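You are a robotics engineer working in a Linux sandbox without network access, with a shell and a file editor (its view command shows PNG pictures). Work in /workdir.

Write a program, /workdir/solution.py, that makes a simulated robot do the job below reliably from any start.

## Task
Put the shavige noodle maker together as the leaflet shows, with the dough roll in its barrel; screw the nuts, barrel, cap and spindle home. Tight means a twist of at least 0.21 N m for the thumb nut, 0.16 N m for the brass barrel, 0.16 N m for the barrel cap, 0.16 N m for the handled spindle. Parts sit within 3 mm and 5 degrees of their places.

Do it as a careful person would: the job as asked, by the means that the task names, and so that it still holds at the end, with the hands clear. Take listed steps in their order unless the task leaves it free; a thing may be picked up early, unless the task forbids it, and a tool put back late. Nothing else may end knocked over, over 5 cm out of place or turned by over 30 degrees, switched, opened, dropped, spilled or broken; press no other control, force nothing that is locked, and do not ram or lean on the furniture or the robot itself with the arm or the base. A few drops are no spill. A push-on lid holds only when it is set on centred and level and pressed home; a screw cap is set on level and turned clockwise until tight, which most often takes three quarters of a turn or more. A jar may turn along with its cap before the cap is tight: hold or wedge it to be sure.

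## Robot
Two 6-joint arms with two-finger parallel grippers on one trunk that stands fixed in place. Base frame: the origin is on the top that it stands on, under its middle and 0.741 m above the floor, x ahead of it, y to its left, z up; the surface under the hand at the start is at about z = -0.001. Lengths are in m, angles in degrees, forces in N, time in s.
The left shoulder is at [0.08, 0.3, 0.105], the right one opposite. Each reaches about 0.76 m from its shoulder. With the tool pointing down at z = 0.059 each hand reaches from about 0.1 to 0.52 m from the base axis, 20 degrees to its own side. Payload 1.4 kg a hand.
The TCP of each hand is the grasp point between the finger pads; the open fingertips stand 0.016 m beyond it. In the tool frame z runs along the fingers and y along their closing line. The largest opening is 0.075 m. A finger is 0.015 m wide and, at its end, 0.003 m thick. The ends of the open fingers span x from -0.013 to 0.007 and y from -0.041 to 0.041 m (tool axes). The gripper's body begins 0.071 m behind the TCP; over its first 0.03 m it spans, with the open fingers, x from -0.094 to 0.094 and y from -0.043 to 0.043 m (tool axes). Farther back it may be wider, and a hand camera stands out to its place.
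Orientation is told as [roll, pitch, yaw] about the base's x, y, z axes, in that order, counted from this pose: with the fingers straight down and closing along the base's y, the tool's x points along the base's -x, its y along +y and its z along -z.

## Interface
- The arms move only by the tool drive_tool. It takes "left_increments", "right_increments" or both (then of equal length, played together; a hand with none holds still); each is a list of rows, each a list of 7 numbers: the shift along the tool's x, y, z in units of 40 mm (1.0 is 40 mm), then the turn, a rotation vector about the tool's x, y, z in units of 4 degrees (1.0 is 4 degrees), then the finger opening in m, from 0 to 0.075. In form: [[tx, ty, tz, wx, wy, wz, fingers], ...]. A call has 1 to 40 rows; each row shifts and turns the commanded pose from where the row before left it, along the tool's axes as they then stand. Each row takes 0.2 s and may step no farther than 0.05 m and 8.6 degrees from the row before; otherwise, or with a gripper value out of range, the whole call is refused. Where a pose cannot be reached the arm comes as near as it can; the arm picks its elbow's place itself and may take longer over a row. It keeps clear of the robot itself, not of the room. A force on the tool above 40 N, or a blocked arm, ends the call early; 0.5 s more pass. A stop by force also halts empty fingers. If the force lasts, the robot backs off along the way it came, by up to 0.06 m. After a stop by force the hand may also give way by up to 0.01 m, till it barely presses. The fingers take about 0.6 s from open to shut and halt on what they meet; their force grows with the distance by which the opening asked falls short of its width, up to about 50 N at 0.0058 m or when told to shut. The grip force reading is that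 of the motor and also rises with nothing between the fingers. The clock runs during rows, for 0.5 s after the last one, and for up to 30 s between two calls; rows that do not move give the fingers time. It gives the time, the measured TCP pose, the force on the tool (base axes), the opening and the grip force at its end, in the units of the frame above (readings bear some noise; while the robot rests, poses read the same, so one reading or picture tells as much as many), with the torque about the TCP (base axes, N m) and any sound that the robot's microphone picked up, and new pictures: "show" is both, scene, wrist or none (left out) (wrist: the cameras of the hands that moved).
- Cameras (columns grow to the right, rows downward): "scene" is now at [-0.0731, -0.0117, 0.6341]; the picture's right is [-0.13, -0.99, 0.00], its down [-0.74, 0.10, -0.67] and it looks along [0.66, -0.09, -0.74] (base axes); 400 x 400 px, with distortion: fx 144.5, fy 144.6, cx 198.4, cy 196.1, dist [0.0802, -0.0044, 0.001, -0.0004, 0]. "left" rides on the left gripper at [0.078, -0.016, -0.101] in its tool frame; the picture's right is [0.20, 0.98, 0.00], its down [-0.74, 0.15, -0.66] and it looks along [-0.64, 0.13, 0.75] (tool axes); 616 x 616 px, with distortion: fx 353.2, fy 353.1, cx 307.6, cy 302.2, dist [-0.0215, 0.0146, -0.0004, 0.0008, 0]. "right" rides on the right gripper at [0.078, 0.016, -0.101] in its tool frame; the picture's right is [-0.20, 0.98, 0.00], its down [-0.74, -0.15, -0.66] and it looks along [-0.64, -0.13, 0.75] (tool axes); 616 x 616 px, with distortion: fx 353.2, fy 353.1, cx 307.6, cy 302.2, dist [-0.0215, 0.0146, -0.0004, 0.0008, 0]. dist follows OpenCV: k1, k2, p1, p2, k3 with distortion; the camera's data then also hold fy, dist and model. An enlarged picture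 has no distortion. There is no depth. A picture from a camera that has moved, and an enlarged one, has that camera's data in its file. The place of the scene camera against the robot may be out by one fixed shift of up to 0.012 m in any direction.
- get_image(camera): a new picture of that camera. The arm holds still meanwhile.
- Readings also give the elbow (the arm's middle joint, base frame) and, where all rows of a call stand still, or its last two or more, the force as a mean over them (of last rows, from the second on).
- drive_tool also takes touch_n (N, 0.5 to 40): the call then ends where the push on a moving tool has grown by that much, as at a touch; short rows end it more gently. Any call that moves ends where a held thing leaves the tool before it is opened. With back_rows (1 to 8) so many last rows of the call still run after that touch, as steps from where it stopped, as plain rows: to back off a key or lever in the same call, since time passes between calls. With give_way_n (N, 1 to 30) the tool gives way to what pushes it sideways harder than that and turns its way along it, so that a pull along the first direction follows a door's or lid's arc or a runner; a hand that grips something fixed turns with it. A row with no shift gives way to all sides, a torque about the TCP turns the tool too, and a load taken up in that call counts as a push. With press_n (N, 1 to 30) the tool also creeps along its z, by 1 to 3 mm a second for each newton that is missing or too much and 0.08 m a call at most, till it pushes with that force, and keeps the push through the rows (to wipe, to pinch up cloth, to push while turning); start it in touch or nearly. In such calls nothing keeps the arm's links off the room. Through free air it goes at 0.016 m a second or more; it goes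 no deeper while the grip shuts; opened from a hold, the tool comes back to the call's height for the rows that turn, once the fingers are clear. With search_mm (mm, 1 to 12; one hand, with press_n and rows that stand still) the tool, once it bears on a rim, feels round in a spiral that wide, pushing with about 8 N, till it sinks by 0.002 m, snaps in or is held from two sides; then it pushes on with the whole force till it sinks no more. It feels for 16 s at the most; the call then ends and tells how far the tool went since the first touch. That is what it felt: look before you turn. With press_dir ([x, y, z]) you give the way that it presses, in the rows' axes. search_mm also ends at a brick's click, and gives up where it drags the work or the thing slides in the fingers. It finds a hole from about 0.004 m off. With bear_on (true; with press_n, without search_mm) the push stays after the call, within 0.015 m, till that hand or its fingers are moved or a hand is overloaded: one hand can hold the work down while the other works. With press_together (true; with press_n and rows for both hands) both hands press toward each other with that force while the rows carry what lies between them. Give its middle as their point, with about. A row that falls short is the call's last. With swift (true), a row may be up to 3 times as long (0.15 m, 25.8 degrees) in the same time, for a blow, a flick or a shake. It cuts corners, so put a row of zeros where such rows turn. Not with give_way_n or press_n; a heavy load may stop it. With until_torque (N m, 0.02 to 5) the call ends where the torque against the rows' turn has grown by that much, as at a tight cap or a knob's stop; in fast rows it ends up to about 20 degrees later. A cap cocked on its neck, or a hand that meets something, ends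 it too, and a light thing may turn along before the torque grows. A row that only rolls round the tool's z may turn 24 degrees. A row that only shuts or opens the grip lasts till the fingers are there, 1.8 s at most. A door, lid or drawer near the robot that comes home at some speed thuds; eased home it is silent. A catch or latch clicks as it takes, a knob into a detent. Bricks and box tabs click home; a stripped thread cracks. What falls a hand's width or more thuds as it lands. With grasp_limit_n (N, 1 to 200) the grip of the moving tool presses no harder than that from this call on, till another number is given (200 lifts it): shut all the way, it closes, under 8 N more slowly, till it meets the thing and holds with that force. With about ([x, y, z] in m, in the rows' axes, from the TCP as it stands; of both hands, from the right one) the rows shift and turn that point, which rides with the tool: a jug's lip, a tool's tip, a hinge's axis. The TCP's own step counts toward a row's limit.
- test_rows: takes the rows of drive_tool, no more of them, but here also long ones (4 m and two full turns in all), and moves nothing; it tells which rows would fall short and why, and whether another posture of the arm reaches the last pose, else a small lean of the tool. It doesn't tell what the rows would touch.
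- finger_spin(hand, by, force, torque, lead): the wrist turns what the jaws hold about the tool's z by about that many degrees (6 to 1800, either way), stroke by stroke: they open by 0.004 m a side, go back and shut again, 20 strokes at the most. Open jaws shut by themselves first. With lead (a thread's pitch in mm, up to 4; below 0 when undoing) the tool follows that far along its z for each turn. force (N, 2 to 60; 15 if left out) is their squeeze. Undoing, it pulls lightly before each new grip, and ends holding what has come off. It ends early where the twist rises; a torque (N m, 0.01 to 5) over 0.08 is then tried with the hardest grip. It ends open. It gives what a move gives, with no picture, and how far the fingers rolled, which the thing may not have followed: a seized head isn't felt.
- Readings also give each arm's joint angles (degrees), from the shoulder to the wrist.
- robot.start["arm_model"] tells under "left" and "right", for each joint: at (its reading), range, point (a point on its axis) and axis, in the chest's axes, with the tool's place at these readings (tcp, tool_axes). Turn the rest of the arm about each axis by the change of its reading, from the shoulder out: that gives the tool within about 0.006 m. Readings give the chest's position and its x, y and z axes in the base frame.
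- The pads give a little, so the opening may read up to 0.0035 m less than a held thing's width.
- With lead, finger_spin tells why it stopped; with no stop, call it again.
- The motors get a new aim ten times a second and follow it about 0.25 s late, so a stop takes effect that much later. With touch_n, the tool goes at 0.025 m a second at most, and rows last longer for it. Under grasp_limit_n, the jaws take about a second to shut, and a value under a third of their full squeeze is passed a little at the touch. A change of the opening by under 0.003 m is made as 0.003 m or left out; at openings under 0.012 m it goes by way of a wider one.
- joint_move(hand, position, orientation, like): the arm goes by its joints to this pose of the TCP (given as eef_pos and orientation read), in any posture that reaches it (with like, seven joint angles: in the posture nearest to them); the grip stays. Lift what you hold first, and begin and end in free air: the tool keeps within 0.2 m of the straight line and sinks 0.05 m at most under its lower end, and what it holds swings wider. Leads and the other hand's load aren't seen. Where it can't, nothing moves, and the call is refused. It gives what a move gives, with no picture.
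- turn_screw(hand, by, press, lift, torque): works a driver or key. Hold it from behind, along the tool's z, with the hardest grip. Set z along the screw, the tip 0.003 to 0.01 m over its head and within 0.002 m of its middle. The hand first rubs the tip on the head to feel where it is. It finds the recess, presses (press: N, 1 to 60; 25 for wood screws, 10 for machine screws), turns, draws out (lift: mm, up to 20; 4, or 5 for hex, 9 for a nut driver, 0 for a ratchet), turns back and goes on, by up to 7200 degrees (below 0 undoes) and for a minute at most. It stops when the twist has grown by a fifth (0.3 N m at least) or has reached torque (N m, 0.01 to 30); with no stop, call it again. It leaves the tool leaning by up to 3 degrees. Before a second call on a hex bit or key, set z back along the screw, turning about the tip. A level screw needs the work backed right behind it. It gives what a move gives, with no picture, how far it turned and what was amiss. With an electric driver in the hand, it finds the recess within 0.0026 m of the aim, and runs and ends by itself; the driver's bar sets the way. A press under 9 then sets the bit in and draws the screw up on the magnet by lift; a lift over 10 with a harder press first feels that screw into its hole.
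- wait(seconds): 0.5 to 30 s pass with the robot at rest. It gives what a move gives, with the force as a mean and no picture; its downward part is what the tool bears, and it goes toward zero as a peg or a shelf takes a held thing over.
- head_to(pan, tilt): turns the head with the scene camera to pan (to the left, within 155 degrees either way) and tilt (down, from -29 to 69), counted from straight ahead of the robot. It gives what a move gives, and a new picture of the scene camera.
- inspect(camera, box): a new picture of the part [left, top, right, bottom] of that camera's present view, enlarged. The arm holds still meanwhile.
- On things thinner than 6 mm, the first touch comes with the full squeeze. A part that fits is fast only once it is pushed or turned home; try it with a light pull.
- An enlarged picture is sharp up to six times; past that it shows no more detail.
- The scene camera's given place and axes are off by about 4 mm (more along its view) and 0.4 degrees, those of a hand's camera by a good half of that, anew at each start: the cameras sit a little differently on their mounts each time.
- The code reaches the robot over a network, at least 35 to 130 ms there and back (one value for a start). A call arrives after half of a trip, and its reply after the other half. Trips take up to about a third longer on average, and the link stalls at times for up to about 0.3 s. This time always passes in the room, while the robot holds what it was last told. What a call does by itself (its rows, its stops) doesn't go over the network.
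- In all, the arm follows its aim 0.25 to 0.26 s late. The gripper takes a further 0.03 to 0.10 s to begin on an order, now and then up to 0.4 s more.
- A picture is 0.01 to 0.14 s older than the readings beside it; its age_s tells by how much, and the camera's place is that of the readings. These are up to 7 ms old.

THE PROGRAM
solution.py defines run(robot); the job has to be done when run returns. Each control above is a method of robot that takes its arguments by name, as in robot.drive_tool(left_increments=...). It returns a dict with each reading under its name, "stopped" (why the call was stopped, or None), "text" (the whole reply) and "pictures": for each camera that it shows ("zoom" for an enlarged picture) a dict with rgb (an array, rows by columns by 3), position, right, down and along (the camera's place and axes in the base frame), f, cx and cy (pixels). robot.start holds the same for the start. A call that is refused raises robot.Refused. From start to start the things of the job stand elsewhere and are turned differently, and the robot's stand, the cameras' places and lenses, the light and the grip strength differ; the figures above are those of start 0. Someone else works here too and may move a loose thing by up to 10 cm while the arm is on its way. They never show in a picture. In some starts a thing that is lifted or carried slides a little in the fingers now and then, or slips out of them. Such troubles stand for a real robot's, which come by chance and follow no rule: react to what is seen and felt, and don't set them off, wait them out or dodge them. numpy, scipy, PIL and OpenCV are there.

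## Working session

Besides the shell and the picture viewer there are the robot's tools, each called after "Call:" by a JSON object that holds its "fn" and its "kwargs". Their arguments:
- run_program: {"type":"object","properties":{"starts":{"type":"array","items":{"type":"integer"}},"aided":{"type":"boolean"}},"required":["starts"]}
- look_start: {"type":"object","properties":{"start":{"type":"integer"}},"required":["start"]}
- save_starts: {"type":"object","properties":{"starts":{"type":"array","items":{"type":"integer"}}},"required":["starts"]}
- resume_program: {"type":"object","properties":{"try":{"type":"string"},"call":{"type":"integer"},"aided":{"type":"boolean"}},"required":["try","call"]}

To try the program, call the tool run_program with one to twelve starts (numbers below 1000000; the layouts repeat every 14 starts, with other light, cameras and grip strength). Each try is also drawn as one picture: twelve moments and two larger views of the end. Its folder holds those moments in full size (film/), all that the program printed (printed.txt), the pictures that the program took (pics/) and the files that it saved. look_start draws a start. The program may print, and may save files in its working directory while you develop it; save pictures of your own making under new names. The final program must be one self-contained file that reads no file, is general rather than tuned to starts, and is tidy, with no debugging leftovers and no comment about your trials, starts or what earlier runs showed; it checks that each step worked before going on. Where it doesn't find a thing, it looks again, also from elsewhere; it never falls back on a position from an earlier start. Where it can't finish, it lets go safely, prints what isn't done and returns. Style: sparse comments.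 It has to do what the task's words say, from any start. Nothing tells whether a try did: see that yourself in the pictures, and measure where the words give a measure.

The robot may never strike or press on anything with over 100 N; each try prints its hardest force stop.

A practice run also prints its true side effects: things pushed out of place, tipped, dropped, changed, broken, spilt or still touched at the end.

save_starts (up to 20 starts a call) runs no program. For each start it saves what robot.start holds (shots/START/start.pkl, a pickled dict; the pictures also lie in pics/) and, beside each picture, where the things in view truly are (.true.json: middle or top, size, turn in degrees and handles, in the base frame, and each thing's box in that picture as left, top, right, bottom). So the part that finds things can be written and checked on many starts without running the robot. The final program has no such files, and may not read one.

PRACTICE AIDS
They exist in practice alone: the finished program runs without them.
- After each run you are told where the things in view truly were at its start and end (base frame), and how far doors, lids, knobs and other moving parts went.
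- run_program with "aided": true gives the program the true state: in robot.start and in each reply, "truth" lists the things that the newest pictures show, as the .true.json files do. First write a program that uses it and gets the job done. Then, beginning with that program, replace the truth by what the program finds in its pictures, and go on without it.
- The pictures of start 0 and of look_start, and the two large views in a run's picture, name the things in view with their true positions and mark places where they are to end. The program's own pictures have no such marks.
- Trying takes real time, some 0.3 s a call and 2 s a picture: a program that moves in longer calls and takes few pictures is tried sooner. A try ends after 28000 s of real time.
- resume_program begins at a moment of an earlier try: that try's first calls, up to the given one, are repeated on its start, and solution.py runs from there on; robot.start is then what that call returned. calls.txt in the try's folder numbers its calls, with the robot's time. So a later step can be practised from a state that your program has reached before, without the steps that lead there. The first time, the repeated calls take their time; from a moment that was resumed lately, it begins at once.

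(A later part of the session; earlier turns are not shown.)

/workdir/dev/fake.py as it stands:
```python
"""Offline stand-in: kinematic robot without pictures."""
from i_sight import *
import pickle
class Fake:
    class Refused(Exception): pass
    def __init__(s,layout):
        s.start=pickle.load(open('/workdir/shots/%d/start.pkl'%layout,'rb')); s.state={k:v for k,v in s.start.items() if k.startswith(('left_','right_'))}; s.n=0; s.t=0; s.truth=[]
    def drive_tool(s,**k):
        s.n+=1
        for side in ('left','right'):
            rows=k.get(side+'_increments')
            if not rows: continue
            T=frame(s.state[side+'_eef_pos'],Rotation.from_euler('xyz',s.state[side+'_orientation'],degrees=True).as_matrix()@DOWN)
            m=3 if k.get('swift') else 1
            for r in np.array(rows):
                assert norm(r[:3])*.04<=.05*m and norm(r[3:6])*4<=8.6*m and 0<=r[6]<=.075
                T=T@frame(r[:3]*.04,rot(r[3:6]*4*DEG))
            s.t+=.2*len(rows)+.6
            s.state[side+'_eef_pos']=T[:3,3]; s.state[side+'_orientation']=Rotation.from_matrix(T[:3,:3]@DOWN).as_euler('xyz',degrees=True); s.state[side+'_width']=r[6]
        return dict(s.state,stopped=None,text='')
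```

Call:
{"fn": "run_program", "kwargs": {"starts": [0,1,2,3,4,5,6], "aided": true}}

```text
start 0: the program ran to its end; ended at 48 s after 39 calls; force stops 0; side effects: none; picture: runs/030_start0/film.png
truly, at the start (base frame, m): steel catch cup middle [0.34, -0.192, 0.014], turned 87.0 degrees; teak leg middle [0.177, 0.008, 0.029], turned 170.0 degrees; teak leg middle [0.254, 0.278, 0.029], turned -34.0 degrees; teak leg middle [0.476, 0.079, 0.029], turned -93.0 degrees; three-armed collar middle [0.462, 0.184, 0.009], turned 80.0 degrees; noodle sieve middle [0.323, -0.452, 0.005], turned -163.0 degrees; steamed dough roll middle [0.482, -0.155, 0.019], turned 80.0 degrees; teak piston middle [0.398, -0.321, 0.011], turned 92.0 degrees; thumb nut middle [0.19, 0.081, 0.007], turned 49.0 degrees; thumb nut middle [0.323, 0.135, 0.007], turned 34.0 degrees; thumb nut middle [0.204, -0.104, 0.007], turned -110.0 degrees; brass barrel middle [0.5, -0.427, 0.026], turned -151.0 degrees; barrel cap middle [0.149, -0.191, 0.019], turned -68.0 degrees; handled spindle middle [0.192, -0.314, 0.009], turned -76.0 degrees; masoor dal cup middle [0.345, 0.345, 0.019], turned 87.0 degrees; window cup lid middle [0.425, 0.341, 0.009], turned 87.0 degrees
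truly, at the end (base frame, m): steel catch cup middle [0.34, -0.192, 0.014], turned 87.0 degrees; teak leg middle [0.177, 0.008, 0.029], turned 170.0 degrees; teak leg middle [0.254, 0.278, 0.029], turned -34.0 degrees; teak leg middle [0.476, 0.079, 0.029], turned -93.0 degrees; three-armed collar middle [0.462, 0.184, 0.009], turned 80.0 degrees; noodle sieve middle [0.323, -0.452, 0.005], turned -163.0 degrees; steamed dough roll middle [0.482, -0.155, 0.019], turned 80.0 degrees; thumb nut middle [0.19, 0.081, 0.007], turned 49.0 degrees; thumb nut middle [0.323, 0.135, 0.007], turned 34.0 degrees; thumb nut middle [0.204, -0.104, 0.007], turned -110.0 degrees; barrel cap middle [0.149, -0.191, 0.019], turned -68.0 degrees; handled spindle middle [0.192, -0.314, 0.009], turned -76.0 degrees; press base middle [0.329, -0.049, 0.046], turned -93.0 degrees; leaflet middle [0.629, -0.066, 0.131], turned -93.0 degrees; blue saucer middle [0.452, -0.196, 0.001], turned 90.0 degrees; masoor dal cup middle [0.345, 0.345, 0.019], turned 87.0 degrees

start 1: the program ran to its end; ended at 47 s after 34 calls; force stops 0; side effects: none; picture: runs/030_start1/film.png
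truly, at the start (base frame, m): steel catch cup middle [0.254, -0.679, 0.009], turned 79.0 degrees; teak leg middle [0.469, 0.001, 0.024], turned 70.0 degrees; teak leg middle [0.101, 0.047, 0.024], turned 174.0 degrees; teak leg middle [0.191, -0.098, 0.024], turned -171.0 degrees; three-armed collar middle [0.391, -0.118, 0.004], turned 96.0 degrees; noodle sieve middle [0.143, -0.377, 0.0], turned 71.0 degrees; steamed dough roll middle [0.462, -0.484, 0.014], turned 149.0 degrees; teak piston middle [0.51, -0.654, 0.007], turned 124.0 degrees; thumb nut middle [0.192, -0.224, 0.002], turned 6.0 degrees; thumb nut middle [0.235, -0.035, 0.002], turned -108.0 degrees; thumb nut middle [0.296, 0.015, 0.002], turned 26.0 degrees; brass barrel middle [0.309, -0.558, 0.021], turned 155.0 degrees; barrel cap middle [0.614, -0.607, 0.015], turned 11.0 degrees; handled spindle middle [0.469, -0.578, 0.004], turned -167.0 degrees; chilli powder cup middle [0.397, 0.255, 0.014], turned 94.0 degrees; cardamom cup middle [0.317, 0.25, 0.014], turned 94.0 degrees
truly, at the end (base frame, m): steel catch cup middle [0.254, -0.679, 0.009], turned 79.0 degrees; teak leg middle [0.469, 0.001, 0.024], turned 70.0 degrees; teak leg middle [0.101, 0.047, 0.024], turned 174.0 degrees; teak leg middle [0.191, -0.098, 0.024], turned -171.0 degrees; three-armed collar middle [0.391, -0.118, 0.004], turned 96.0 degrees; steamed dough roll middle [0.462, -0.484, 0.014], turned 149.0 degrees; teak piston middle [0.51, -0.654, 0.007], turned 124.0 degrees; thumb nut middle [0.192, -0.224, 0.002], turned 6.0 degrees; thumb nut middle [0.235, -0.035, 0.002], turned -108.0 degrees; thumb nut middle [0.296, 0.015, 0.002], turned 26.0 degrees; brass barrel middle [0.309, -0.558, 0.021], turned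 155.0 degrees; barrel cap middle [0.614, -0.607, 0.015], turned 11.0 degrees; handled spindle middle [0.469, -0.578, 0.004], turned -167.0 degrees; masoor dal cup middle [0.327, 0.091, 0.014], turned 94.0 degrees; window cup lid middle [0.407, 0.095, 0.004], turned 94.0 degrees; urad dal cup middle [0.247, 0.086, 0.014], turned 94.0 degrees

start 2: the program ran to its end; ended at 45 s after 32 calls; force stops 0; side effects: none; picture: runs/030_start2/film.png
truly, at the start (base frame, m): steel catch cup middle [0.297, -0.411, 0.01], turned -12.0 degrees; teak leg middle [0.455, -0.182, 0.025], turned 80.0 degrees; teak leg middle [0.162, -0.125, 0.025], turned 62.0 degrees; teak leg middle [0.224, -0.122, 0.025], turned 27.0 degrees; three-armed collar middle [0.432, -0.017, 0.005], turned 174.0 degrees; noodle sieve middle [0.065, -0.455, 0.001], turned 86.0 degrees; steamed dough roll middle [0.21, -0.551, 0.013], turned -131.0 degrees; teak piston middle [0.205, -0.461, 0.008], turned -39.0 degrees; thumb nut middle [0.223, 0.063, 0.003], turned 135.0 degrees; thumb nut middle [0.178, -0.204, 0.003], turned -64.0 degrees; thumb nut middle [0.116, -0.193, 0.003], turned -155.0 degrees; brass barrel middle [0.329, -0.124, 0.023], turned -176.0 degrees; barrel cap middle [0.343, -0.671, 0.016], turned -145.0 degrees; handled spindle middle [0.505, -0.64, 0.005], turned 174.0 degrees; chilli powder cup middle [0.431, 0.285, 0.015], turned 84.0 degrees; cardamom cup middle [0.351, 0.293, 0.015], turned 84.0 degrees
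truly, at the end (base frame, m): steel catch cup middle [0.297, -0.411, 0.01], turned -12.0 degrees; teak leg middle [0.455, -0.182, 0.025], turned 80.0 degrees; teak leg middle [0.162, -0.125, 0.025], turned 62.0 degrees; teak leg middle [0.224, -0.122, 0.025], turned 27.0 degrees; three-armed collar middle [0.432, -0.017, 0.005], turned 174.0 degrees; noodle sieve middle [0.065, -0.455, 0.001], turned 86.0 degrees; steamed dough roll middle [0.21, -0.551, 0.013], turned -131.0 degrees; teak piston middle [0.205, -0.461, 0.008], turned -39.0 degrees; thumb nut middle [0.223, 0.063, 0.003], turned 135.0 degrees; thumb nut middle [0.178, -0.204, 0.003], turned -64.0 degrees; thumb nut middle [0.116, -0.193, 0.003], turned -155.0 degrees; brass barrel middle [0.329, -0.124, 0.023], turned -176.0 degrees; barrel cap middle [0.343, -0.671, 0.016], turned -145.0 degrees; handled spindle middle [0.505, -0.64, 0.005], turned 174.0 degrees; masoor dal cup middle [0.334, 0.134, 0.015], turned 84.0 degrees; window cup lid middle [0.414, 0.126, 0.005], turned 84.0 degrees

start 3: the program ran to its end; ended at 47 s after 40 calls; force stops 0; side effects: none; picture: runs/030_start3/film.png
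truly, at the start (base frame, m): steel catch cup middle [0.29, -0.289, 0.011], turned 165.0 degrees; teak leg middle [0.344, 0.032, 0.026], turned -99.0 degrees; teak leg middle [0.24, 0.161, 0.026], turned -42.0 degrees; teak leg middle [0.267, 0.085, 0.026], turned 17.0 degrees; three-armed collar middle [0.42, 0.146, 0.006], turned -101.0 degrees; noodle sieve middle [0.299, -0.412, 0.002], turned -77.0 degrees; steamed dough roll middle [0.434, -0.232, 0.016], turned -88.0 degrees; teak piston middle [0.099, -0.093, 0.008], turned -110.0 degrees; thumb nut middle [0.183, 0.11, 0.004], turned 104.0 degrees; thumb nut middle [0.148, -0.032, 0.004], turned 92.0 degrees; thumb nut middle [0.147, 0.195, 0.004], turned -58.0 degrees; brass barrel middle [0.189, -0.291, 0.023], turned 108.0 degrees; barrel cap middle [0.443, -0.486, 0.016], turned -107.0 degrees; handled spindle middle [0.405, -0.346, 0.034], turned 1.0 degrees; window cup lid middle [0.399, 0.293, 0.006], turned 83.0 degrees; masoor dal cup middle [0.32, 0.302, 0.016], turned 83.0 degrees
truly, at the end (base frame, m): steel catch cup middle [0.29, -0.289, 0.011], turned 165.0 degrees; teak leg middle [0.344, 0.032, 0.026], turned -99.0 degrees; teak leg middle [0.24, 0.161, 0.026], turned -42.0 degrees; teak leg middle [0.267, 0.085, 0.026], turned 17.0 degrees; three-armed collar middle [0.42, 0.146, 0.006], turned -101.0 degrees; steamed dough roll middle [0.434, -0.232, 0.016], turned -88.0 degrees; teak piston middle [0.099, -0.093, 0.008], turned -110.0 degrees; thumb nut middle [0.183, 0.11, 0.004], turned 104.0 degrees; thumb nut middle [0.148, -0.032, 0.004], turned 92.0 degrees; thumb nut middle [0.147, 0.195, 0.004], turned -58.0 degrees; brass barrel middle [0.189, -0.291, 0.023], turned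 108.0 degrees; barrel cap middle [0.443, -0.486, 0.016], turned -107.0 degrees; press base middle [0.28, -0.091, 0.043], turned -97.0 degrees; leaflet middle [0.589, -0.12, 0.128], turned -97.0 degrees; window cup lid middle [0.399, 0.293, 0.006], turned 83.0 degrees; masoor dal cup middle [0.32, 0.302, 0.016], turned 83.0 degrees

start 4: the program ran to its end; ended at 47 s after 35 calls; force stops 0; side effects: none; picture: runs/030_start4/film.png
truly, at the start (base frame, m): steel catch cup middle [0.164, -0.524, 0.007], turned 132.0 degrees; teak leg middle [0.212, 0.07, 0.022], turned 26.0 degrees; teak leg middle [0.011, -0.119, 0.022], turned 62.0 degrees; teak leg middle [0.124, 0.101, 0.022], turned 124.0 degrees; three-armed collar middle [0.387, -0.009, 0.002], turned -87.0 degrees; noodle sieve middle [0.259, -0.472, -0.002], turned 129.0 degrees; steamed dough roll middle [0.352, -0.438, 0.012], turned 169.0 degrees; teak piston middle [0.635, -0.596, 0.005], turned 162.0 degrees; thumb nut middle [0.096, -0.11, 0.0], turned 52.0 degrees; thumb nut middle [0.146, -0.176, 0.0], turned -76.0 degrees; thumb nut middle [0.162, -0.053, 0.0], turned 166.0 degrees; brass barrel middle [0.157, -0.409, 0.02], turned -58.0 degrees; barrel cap middle [0.435, -0.639, 0.013], turned -131.0 degrees; handled spindle middle [0.618, -0.473, 0.037], turned 64.0 degrees; chilli powder cup middle [0.341, 0.305, 0.012], turned 96.0 degrees; window cup lid middle [0.42, 0.314, 0.002], turned 96.0 degrees
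truly, at the end (base frame, m): steel catch cup middle [0.164, -0.524, 0.007], turned 132.0 degrees; teak leg middle [0.212, 0.07, 0.022], turned 26.0 degrees; teak leg middle [0.011, -0.119, 0.022], turned 62.0 degrees; teak leg middle [0.124, 0.101, 0.022], turned 124.0 degrees; three-armed collar middle [0.387, -0.009, 0.002], turned -87.0 degrees; noodle sieve middle [0.259, -0.472, -0.002], turned 129.0 degrees; steamed dough roll middle [0.352, -0.438, 0.012], turned 169.0 degrees; teak piston middle [0.635, -0.596, 0.005], turned 162.0 degrees; thumb nut middle [0.096, -0.11, 0.0], turned 52.0 degrees; thumb nut middle [0.146, -0.176, 0.0], turned -76.0 degrees; thumb nut middle [0.162, -0.053, 0.0], turned 166.0 degrees; brass barrel middle [0.157, -0.409, 0.02], turned -58.0 degrees; barrel cap middle [0.435, -0.639, 0.013], turned -131.0 degrees; window cup lid middle [0.359, 0.146, 0.002], turned 96.0 degrees; masoor dal cup middle [0.279, 0.137, 0.012], turned 96.0 degrees; black cover knob middle [0.438, 0.155, 0.006], turned 96.0 degrees

start 5: the program ran to its end; ended at 47 s after 34 calls; force stops 0; side effects: none; picture: runs/030_start5/film.png
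truly, at the start (base frame, m): steel catch cup middle [0.25, -0.513, 0.009], turned -161.0 degrees; teak leg middle [0.426, -0.238, 0.024], turned -178.0 degrees; teak leg middle [0.388, -0.007, 0.024], turned -121.0 degrees; teak leg middle [0.101, -0.096, 0.024], turned 180.0 degrees; three-armed collar middle [0.375, -0.142, 0.004], turned 177.0 degrees; noodle sieve middle [0.165, -0.242, 0.0], turned -179.0 degrees; steamed dough roll middle [0.42, -0.699, 0.012], turned -137.0 degrees; teak piston middle [0.144, -0.652, 0.007], turned -137.0 degrees; thumb nut middle [0.514, -0.095, 0.002], turned 51.0 degrees; thumb nut middle [0.207, -0.071, 0.002], turned -141.0 degrees; thumb nut middle [0.173, -0.385, 0.002], turned 74.0 degrees; brass barrel middle [0.331, -0.619, 0.022], turned -23.0 degrees; barrel cap middle [0.066, -0.524, 0.015], turned -158.0 degrees; handled spindle middle [0.554, -0.653, 0.004], turned -67.0 degrees; chilli powder cup middle [0.388, 0.212, 0.014], turned 88.0 degrees; round spice tin middle [0.317, 0.369, 0.027], turned -92.0 degrees
truly, at the end (base frame, m): steel catch cup middle [0.25, -0.513, 0.009], turned -161.0 degrees; teak leg middle [0.426, -0.238, 0.024], turned -178.0 degrees; teak leg middle [0.388, -0.007, 0.024], turned -121.0 degrees; teak leg middle [0.101, -0.096, 0.024], turned 180.0 degrees; three-armed collar middle [0.375, -0.142, 0.004], turned 177.0 degrees; noodle sieve middle [0.165, -0.242, 0.0], turned -179.0 degrees; steamed dough roll middle [0.42, -0.699, 0.012], turned -137.0 degrees; teak piston middle [0.144, -0.652, 0.007], turned -137.0 degrees; thumb nut middle [0.514, -0.095, 0.002], turned 51.0 degrees; thumb nut middle [0.207, -0.071, 0.002], turned -141.0 degrees; brass barrel middle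 [0.331, -0.619, 0.022], turned -23.0 degrees; barrel cap middle [0.066, -0.524, 0.015], turned -158.0 degrees; handled spindle middle [0.554, -0.653, 0.004], turned -67.0 degrees; masoor dal cup middle [0.303, 0.054, 0.014], turned 88.0 degrees; window cup lid middle [0.383, 0.052, 0.004], turned 88.0 degrees; black cover knob middle [0.463, 0.05, 0.008], turned 88.0 degrees

start 6: the program ran to its end; ended at 44 s after 34 calls; force stops 0; side effects: none; picture: runs/030_start6/film.png
truly, at the start (base frame, m): steel catch cup middle [0.195, -0.223, 0.006], turned -37.0 degrees; teak leg middle [0.253, 0.198, 0.021], turned 39.0 degrees; teak leg middle [0.207, 0.166, 0.021], turned -175.0 degrees; teak leg middle [0.149, 0.069, 0.021], turned -129.0 degrees; three-armed collar middle [0.373, 0.209, 0.001], turned -74.0 degrees; noodle sieve middle [0.134, -0.064, -0.003], turned 77.0 degrees; steamed dough roll middle [0.376, -0.408, 0.009], turned 177.0 degrees; teak piston middle [0.198, -0.319, 0.004], turned -166.0 degrees; thumb nut middle [0.092, 0.182, -0.001], turned 137.0 degrees; thumb nut middle [0.451, 0.062, -0.001], turned -53.0 degrees; thumb nut middle [0.141, 0.12, -0.001], turned 67.0 degrees; brass barrel middle [0.309, -0.208, 0.019], turned 12.0 degrees; barrel cap middle [0.369, -0.335, 0.012], turned 101.0 degrees; handled spindle middle [0.458, -0.271, 0.0], turned -93.0 degrees; window cup lid middle [0.377, 0.356, 0.001], turned 91.0 degrees; spindle holder middle [0.471, -0.312, 0.009], turned 91.0 degrees
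truly, at the end (base frame, m): steel catch cup middle [0.195, -0.223, 0.006], turned -37.0 degrees; teak leg middle [0.253, 0.198, 0.021], turned 39.0 degrees; teak leg middle [0.207, 0.166, 0.021], turned -175.0 degrees; teak leg middle [0.149, 0.069, 0.021], turned -129.0 degrees; three-armed collar middle [0.373, 0.209, 0.001], turned -74.0 degrees; noodle sieve middle [0.134, -0.064, -0.003], turned 77.0 degrees; thumb nut middle [0.092, 0.182, -0.001], turned 137.0 degrees; thumb nut middle [0.451, 0.062, -0.001], turned -53.0 degrees; thumb nut middle [0.141, 0.12, -0.001], turned 67.0 degrees; brass barrel middle [0.309, -0.208, 0.019], turned 12.0 degrees; handled spindle middle [0.458, -0.271, 0.0], turned -93.0 degrees; press base middle [0.31, -0.04, 0.039], turned -89.0 degrees; leaflet middle [0.622, 0.044, 0.124], turned -89.0 degrees; blue saucer middle [0.432, -0.204, -0.007], turned 102.0 degrees; masoor dal cup middle [0.297, 0.354, 0.011], turned 91.0 degrees; window cup lid middle [0.377, 0.356, 0.001], turned 91.0 degrees
```

Call:
{"fn": "run_program", "kwargs": {"starts": [7,8,9,10,11,12,13], "aided": true}}

```text
start 7: the program ran to its end; ended at 45 s after 36 calls; force stops 0; side effects: none; picture: runs/031_start7/film.png
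truly, at the start (base frame, m): steel catch cup middle [0.142, -0.109, 0.009], turned 3.0 degrees; teak leg middle [0.161, 0.021, 0.024], turned 36.0 degrees; teak leg middle [0.234, 0.156, 0.024], turned -38.0 degrees; teak leg middle [0.202, -0.123, 0.024], turned 86.0 degrees; three-armed collar middle [0.389, 0.185, 0.004], turned -48.0 degrees; noodle sieve middle [0.376, -0.274, 0.0], turned 32.0 degrees; steamed dough roll middle [0.482, -0.058, 0.012], turned 60.0 degrees; thumb nut middle [0.198, 0.098, 0.002], turned -78.0 degrees; thumb nut middle [0.134, 0.246, 0.002], turned -115.0 degrees; thumb nut middle [0.056, 0.124, 0.002], turned 172.0 degrees; brass barrel middle [0.286, -0.172, 0.032], turned 86.0 degrees; barrel cap middle [0.274, -0.257, 0.015], turned -161.0 degrees; handled spindle middle [0.497, -0.364, 0.004], turned -87.0 degrees; window cup lid middle [0.404, 0.362, 0.004], turned 91.0 degrees; masoor dal cup middle [0.324, 0.361, 0.014], turned 91.0 degrees; spindle holder middle [0.506, -0.308, 0.012], turned 104.0 degrees
truly, at the end (base frame, m): steel catch cup middle [0.142, -0.109, 0.009], turned 3.0 degrees; teak leg middle [0.161, 0.021, 0.024], turned 36.0 degrees; teak leg middle [0.234, 0.156, 0.024], turned -38.0 degrees; teak leg middle [0.202, -0.123, 0.024], turned 86.0 degrees; three-armed collar middle [0.389, 0.185, 0.004], turned -48.0 degrees; noodle sieve middle [0.376, -0.274, 0.0], turned 32.0 degrees; steamed dough roll middle [0.482, -0.058, 0.012], turned 60.0 degrees; thumb nut middle [0.198, 0.098, 0.002], turned -78.0 degrees; thumb nut middle [0.134, 0.246, 0.002], turned -115.0 degrees; thumb nut middle [0.056, 0.124, 0.002], turned 172.0 degrees; brass barrel middle [0.286, -0.172, 0.032], turned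 86.0 degrees; barrel cap middle [0.274, -0.257, 0.015], turned -161.0 degrees; handled spindle middle [0.497, -0.364, 0.004], turned -87.0 degrees; press base middle [0.333, -0.034, 0.042], turned -89.0 degrees; leaflet middle [0.641, -0.034, 0.127], turned -90.0 degrees; blue saucer middle [0.459, -0.193, -0.004], turned 91.0 degrees

start 8: the program ran to its end; ended at 44 s after 38 calls; force stops 0; side effects: none; picture: runs/031_start8/film.png
truly, at the start (base frame, m): steel catch cup middle [0.238, -0.215, 0.013], turned 20.0 degrees; teak leg middle [0.138, 0.27, 0.028], turned 59.0 degrees; teak leg middle [0.423, 0.058, 0.028], turned -80.0 degrees; teak leg middle [0.16, -0.034, 0.028], turned -54.0 degrees; three-armed collar middle [0.445, 0.186, 0.008], turned -95.0 degrees; steamed dough roll middle [0.457, -0.419, 0.016], turned -31.0 degrees; teak piston middle [0.294, -0.328, 0.01], turned 130.0 degrees; thumb nut middle [0.267, 0.072, 0.006], turned 172.0 degrees; thumb nut middle [0.169, 0.087, 0.006], turned -132.0 degrees; thumb nut middle [0.15, -0.133, 0.006], turned -47.0 degrees; brass barrel middle [0.37, -0.205, 0.025], turned -2.0 degrees; barrel cap middle [0.059, -0.164, 0.018], turned -30.0 degrees; handled spindle middle [0.488, -0.266, 0.008], turned 104.0 degrees; window cup lid middle [0.402, 0.326, 0.008], turned 91.0 degrees; masoor dal cup middle [0.322, 0.324, 0.018], turned 91.0 degrees; black cover knob middle [0.482, 0.327, 0.011], turned 91.0 degrees
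truly, at the end (base frame, m): steel catch cup middle [0.238, -0.215, 0.013], turned 20.0 degrees; teak leg middle [0.138, 0.27, 0.028], turned 59.0 degrees; teak leg middle [0.423, 0.058, 0.028], turned -80.0 degrees; teak leg middle [0.16, -0.034, 0.028], turned -54.0 degrees; three-armed collar middle [0.445, 0.186, 0.008], turned -95.0 degrees; noodle sieve middle [0.209, -0.433, 0.004], turned 15.0 degrees; thumb nut middle [0.267, 0.072, 0.006], turned 172.0 degrees; thumb nut middle [0.169, 0.087, 0.006], turned -132.0 degrees; thumb nut middle [0.15, -0.133, 0.006], turned -47.0 degrees; brass barrel middle [0.37, -0.205, 0.025], turned -2.0 degrees; barrel cap middle [0.059, -0.164, 0.018], turned -30.0 degrees; handled spindle middle [0.488, -0.266, 0.008], turned 104.0 degrees; press base middle [0.335, -0.071, 0.045], turned -89.0 degrees; leaflet middle [0.646, -0.033, 0.13], turned -90.0 degrees; blue saucer middle [0.463, -0.228, 0.0], turned 91.0 degrees; masoor dal cup middle [0.322, 0.324, 0.018], turned 91.0 degrees

start 9: the program ran to its end; ended at 47 s after 40 calls; force stops 0; side effects: none; picture: runs/031_start9/film.png
truly, at the start (base frame, m): steel catch cup middle [0.15, -0.195, 0.008], turned 139.0 degrees; teak leg middle [0.323, 0.143, 0.023], turned 153.0 degrees; teak leg middle [0.215, 0.178, 0.023], turned 146.0 degrees; teak leg middle [0.151, 0.056, 0.023], turned -142.0 degrees; three-armed collar middle [0.428, 0.133, 0.003], turned 77.0 degrees; steamed dough roll middle [0.241, -0.259, 0.011], turned -88.0 degrees; teak piston middle [0.555, -0.387, 0.006], turned -92.0 degrees; thumb nut middle [0.158, -0.025, 0.001], turned 171.0 degrees; thumb nut middle [0.266, 0.054, 0.001], turned -164.0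 degrees; thumb nut middle [0.148, 0.105, 0.001], turned 12.0 degrees; brass barrel middle [0.205, -0.437, 0.02], turned -102.0 degrees; barrel cap middle [0.329, -0.452, 0.013], turned 24.0 degrees; handled spindle middle [0.429, -0.425, 0.003], turned -78.0 degrees; masoor dal cup middle [0.355, 0.295, 0.013], turned 84.0 degrees; window cup lid middle [0.435, 0.286, 0.003], turned 84.0 degrees; turmeric cup middle [0.364, 0.374, 0.013], turned 84.0 degrees
truly, at the end (base frame, m): steel catch cup middle [0.15, -0.195, 0.008], turned 139.0 degrees; teak leg middle [0.323, 0.143, 0.023], turned 153.0 degrees; teak leg middle [0.215, 0.178, 0.023], turned 146.0 degrees; teak leg middle [0.151, 0.056, 0.023], turned -142.0 degrees; three-armed collar middle [0.428, 0.133, 0.003], turned 77.0 degrees; steamed dough roll middle [0.241, -0.259, 0.011], turned -88.0 degrees; thumb nut middle [0.158, -0.025, 0.001], turned 171.0 degrees; thumb nut middle [0.266, 0.054, 0.001], turned -164.0 degrees; thumb nut middle [0.148, 0.105, 0.001], turned 12.0 degrees; brass barrel middle [0.205, -0.437, 0.02], turned -102.0 degrees; barrel cap middle [0.329, -0.452, 0.013], turned 24.0 degrees; press base middle [0.315, -0.098, 0.04], turned -96.0 degrees; leaflet middle [0.6, -0.097, 0.126], turned -99.0 degrees; masoor dal cup middle [0.355, 0.295, 0.013], turned 84.0 degrees; window cup lid middle [0.435, 0.286, 0.003], turned 84.0 degrees; black cover knob middle [0.514, 0.277, 0.006], turned 84.0 degrees

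start 10: the program ran to its end; ended at 47 s after 31 calls; force stops 0; side effects: none; picture: runs/031_start10/film.png
truly, at the start (base frame, m): steel catch cup middle [0.058, -0.578, 0.013], turned -86.0 degrees; teak leg middle [0.243, -0.066, 0.028], turned 138.0 degrees; teak leg middle [0.42, -0.02, 0.028], turned -164.0 degrees; teak leg middle [0.222, -0.191, 0.028], turned 34.0 degrees; three-armed collar middle [0.424, -0.134, 0.008], turned -13.0 degrees; noodle sieve middle [0.211, -0.526, 0.004], turned 36.0 degrees; steamed dough roll middle [0.446, -0.312, 0.016], turned -173.0 degrees; teak piston middle [0.16, -0.649, 0.011], turned -163.0 degrees; thumb nut middle [0.251, -0.015, 0.006], turned 111.0 degrees; thumb nut middle [0.168, -0.1, 0.006], turned -85.0 degrees; thumb nut middle [0.155, -0.446, 0.006], turned -122.0 degrees; brass barrel middle [0.321, -0.475, 0.036], turned 100.0 degrees; barrel cap middle [0.291, -0.581, 0.019], turned 82.0 degrees; handled spindle middle [0.405, -0.646, 0.037], turned -2.0 degrees; chilli powder cup middle [0.411, 0.215, 0.018], turned 88.0 degrees; round spice tin middle [0.341, 0.372, 0.031], turned -92.0 degrees
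truly, at the end (base frame, m): steel catch cup middle [0.058, -0.578, 0.013], turned -86.0 degrees; teak leg middle [0.243, -0.066, 0.028], turned 138.0 degrees; teak leg middle [0.42, -0.02, 0.028], turned -164.0 degrees; teak leg middle [0.222, -0.191, 0.028], turned 34.0 degrees; three-armed collar middle [0.424, -0.134, 0.008], turned -13.0 degrees; noodle sieve middle [0.211, -0.526, 0.004], turned 36.0 degrees; teak piston middle [0.16, -0.649, 0.011], turned -163.0 degrees; thumb nut middle [0.251, -0.015, 0.006], turned 111.0 degrees; thumb nut middle [0.168, -0.1, 0.006], turned -85.0 degrees; thumb nut middle [0.155, -0.446, 0.006], turned -122.0 degrees; brass barrel middle [0.321, -0.475, 0.036], turned 100.0 degrees; barrel cap middle [0.291, -0.581, 0.019], turned 82.0 degrees; handled spindle middle [0.405, -0.646, 0.037], turned -2.0 degrees; masoor dal cup middle [0.327, 0.058, 0.018], turned 88.0 degrees; window cup lid middle [0.407, 0.055, 0.008], turned 88.0 degrees; black cover knob middle [0.487, 0.053, 0.012], turned 88.0 degrees

start 11: the program ran to its end; ended at 45 s after 35 calls; force stops 0; side effects: none; picture: runs/031_start11/film.png
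truly, at the start (base frame, m): steel catch cup middle [0.176, -0.49, 0.006], turned 120.0 degrees; teak leg middle [0.286, 0.098, 0.021], turned -2.0 degrees; teak leg middle [0.134, -0.023, 0.021], turned -104.0 degrees; teak leg middle [0.449, -0.311, 0.021], turned -131.0 degrees; three-armed collar middle [0.361, -0.027, 0.001], turned 173.0 degrees; noodle sieve middle [0.232, -0.577, -0.003], turned 56.0 degrees; steamed dough roll middle [0.461, -0.172, 0.009], turned 125.0 degrees; thumb nut middle [0.155, -0.153, -0.001], turned 40.0 degrees; thumb nut middle [0.177, 0.073, -0.001], turned 39.0 degrees; thumb nut middle [0.215, -0.091, -0.001], turned -159.0 degrees; brass barrel middle [0.367, -0.407, 0.019], turned -36.0 degrees; barrel cap middle [0.38, -0.526, 0.012], turned 56.0 degrees; handled spindle middle [0.589, -0.537, 0.001], turned 148.0 degrees; chilli powder cup middle [0.411, 0.313, 0.011], turned 89.0 degrees; cardamom cup middle [0.331, 0.314, 0.011], turned 89.0 degrees; window cup lid middle [0.41, 0.233, 0.001], turned 89.0 degrees
truly, at the end (base frame, m): steel catch cup middle [0.176, -0.49, 0.006], turned 120.0 degrees; teak leg middle [0.286, 0.098, 0.021], turned -2.0 degrees; teak leg middle [0.134, -0.023, 0.021], turned -104.0 degrees; three-armed collar middle [0.361, -0.027, 0.001], turned 173.0 degrees; noodle sieve middle [0.232, -0.577, -0.003], turned 56.0 degrees; steamed dough roll middle [0.461, -0.172, 0.009], turned 125.0 degrees; teak piston middle [0.138, -0.402, 0.004], turned -107.0 degrees; thumb nut middle [0.155, -0.153, -0.001], turned 40.0 degrees; thumb nut middle [0.177, 0.073, -0.001], turned 39.0 degrees; thumb nut middle [0.215, -0.091, -0.001], turned -159.0 degrees; barrel cap middle [0.38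, -0.526, 0.012], turned 56.0 degrees; masoor dal cup middle [0.329, 0.154, 0.011], turned 89.0 degrees; window cup lid middle [0.409, 0.153, 0.001], turned 89.0 degrees; urad dal cup middle [0.249, 0.155, 0.011], turned 89.0 degrees; black cover knob middle [0.489, 0.152, 0.005], turned 89.0 degrees; turmeric cup middle [0.33, 0.234, 0.011], turned 89.0 degrees

start 12: the program ran to its end; ended at 45 s after 34 calls; force stops 0; side effects: none; picture: runs/031_start12/film.png
truly, at the start (base frame, m): teak leg middle [0.293, 0.092, 0.027], turned 102.0 degrees; teak leg middle [0.233, 0.174, 0.027], turned -154.0 degrees; teak leg middle [0.16, -0.133, 0.027], turned -124.0 degrees; three-armed collar middle [0.411, 0.053, 0.007], turned 98.0 degrees; noodle sieve middle [0.234, -0.276, 0.003], turned -176.0 degrees; steamed dough roll middle [0.23, -0.42, 0.015], turned -89.0 degrees; teak piston middle [0.465, -0.215, 0.01], turned -122.0 degrees; thumb nut middle [0.082, -0.032, 0.005], turned 31.0 degrees; thumb nut middle [0.215, 0.035, 0.005], turned -28.0 degrees; thumb nut middle [0.162, 0.047, 0.005], turned -157.0 degrees; brass barrel middle [0.45, -0.53, 0.025], turned 147.0 degrees; barrel cap middle [0.376, -0.414, 0.018], turned -17.0 degrees; handled spindle middle [0.568, -0.415, 0.036], turned -150.0 degrees; tiffin tin middle [0.18, -0.627, 0.021], turned 90.0 degrees; window cup lid middle [0.383, 0.256, 0.007], turned 90.0 degrees; window cup lid middle [0.383, 0.336, 0.007], turned 90.0 degrees
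truly, at the end (base frame, m): steel catch cup middle [0.139, -0.422, 0.012], turned -31.0 degrees; teak leg middle [0.293, 0.092, 0.027], turned 102.0 degrees; teak leg middle [0.233, 0.174, 0.027], turned -154.0 degrees; teak leg middle [0.16, -0.133, 0.027], turned -124.0 degrees; three-armed collar middle [0.411, 0.053, 0.007], turned 98.0 degrees; noodle sieve middle [0.234, -0.276, 0.003], turned -176.0 degrees; steamed dough roll middle [0.23, -0.42, 0.015], turned -89.0 degrees; teak piston middle [0.465, -0.215, 0.01], turned -122.0 degrees; thumb nut middle [0.082, -0.032, 0.005], turned 31.0 degrees; thumb nut middle [0.215, 0.035, 0.005], turned -28.0 degrees; thumb nut middle [0.162, 0.047, 0.005], turned -157.0 degrees; brass barrel middle [0.45, -0.53, 0.025], turned 147.0 degrees; press base middle [0.308, -0.139, 0.045], turned -90.0 degrees; leaflet middle [0.609, -0.139, 0.13], turned -90.0 degrees; window cup lid middle [0.383, 0.256, 0.007], turned 90.0 degrees; masoor dal cup middle [0.303, 0.256, 0.017], turned 90.0 degrees

start 13: the program ran to its end; ended at 47 s after 37 calls; force stops 0; side effects: none; picture: runs/031_start13/film.png
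truly, at the start (base frame, m): steel catch cup middle [0.302, -0.189, 0.008], turned -46.0 degrees; teak leg middle [0.33, 0.176, 0.023], turned 22.0 degrees; teak leg middle [0.391, -0.21, 0.023], turned 65.0 degrees; three-armed collar middle [0.434, 0.181, 0.003], turned -77.0 degrees; noodle sieve middle [0.196, -0.256, -0.001], turned -53.0 degrees; steamed dough roll middle [0.494, -0.188, 0.015], turned 97.0 degrees; teak piston middle [0.285, -0.28, 0.006], turned 88.0 degrees; thumb nut middle [0.376, 0.302, 0.001], turned -164.0 degrees; thumb nut middle [0.185, 0.092, 0.001], turned 114.0 degrees; thumb nut middle [0.167, 0.218, 0.001], turned -8.0 degrees; brass barrel middle [0.153, -0.1, 0.02], turned -21.0 degrees; barrel cap middle [0.467, -0.39, 0.013], turned -142.0 degrees; handled spindle middle [0.617, -0.304, 0.003], turned 84.0 degrees; window cup lid middle [0.394, 0.375, 0.003], turned 93.0 degrees; masoor dal cup middle [0.314, 0.371, 0.013], turned 93.0 degrees; spindle holder middle [0.51, -0.29, 0.011], turned 93.0 degrees
truly, at the end (base frame, m): steel catch cup middle [0.302, -0.189, 0.008], turned -46.0 degrees; teak leg middle [0.179, 0.39, 0.023], turned 69.0 degrees; teak leg middle [0.33, 0.176, 0.023], turned 22.0 degrees; teak leg middle [0.391, -0.21, 0.023], turned 65.0 degrees; three-armed collar middle [0.434, 0.181, 0.003], turned -77.0 degrees; noodle sieve middle [0.196, -0.256, -0.001], turned -53.0 degrees; steamed dough roll middle [0.494, -0.188, 0.015], turned 97.0 degrees; teak piston middle [0.285, -0.28, 0.006], turned 88.0 degrees; thumb nut middle [0.376, 0.302, 0.001], turned -164.0 degrees; thumb nut middle [0.185, 0.092, 0.001], turned 114.0 degrees; thumb nut middle [0.167, 0.218, 0.001], turned -8.0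 degrees; brass barrel middle [0.153, -0.1, 0.02], turned -21.0 degrees; barrel cap middle [0.467, -0.39, 0.013], turned -142.0 degrees; handled spindle middle [0.617, -0.304, 0.003], turned 84.0 degrees; press base middle [0.34, -0.024, 0.04], turned -87.0 degrees; leaflet middle [0.64, 0.001, 0.126], turned -86.0 degrees
```

```bash
cd /workdir && python - <<'E'
import cv2,glob,numpy as np
ims=[cv2.imread(glob.glob('runs/03[01]_start%d/over.png'%l)[0])[:, :1750] for l in range(14)]
ims=[cv2.resize(i,None,fx=.5,fy=.5,interpolation=cv2.INTER_AREA) for i in ims]
cv2.imwrite('v/a.png',np.vstack([np.hstack(ims[k:k+2]) for k in (0,2,4,6)]))
cv2.imwrite('v/b.png',np.vstack([np.hstack(ims[k:k+2]) for k in (8,10,12)]))
E
```

```text
(no output)
```

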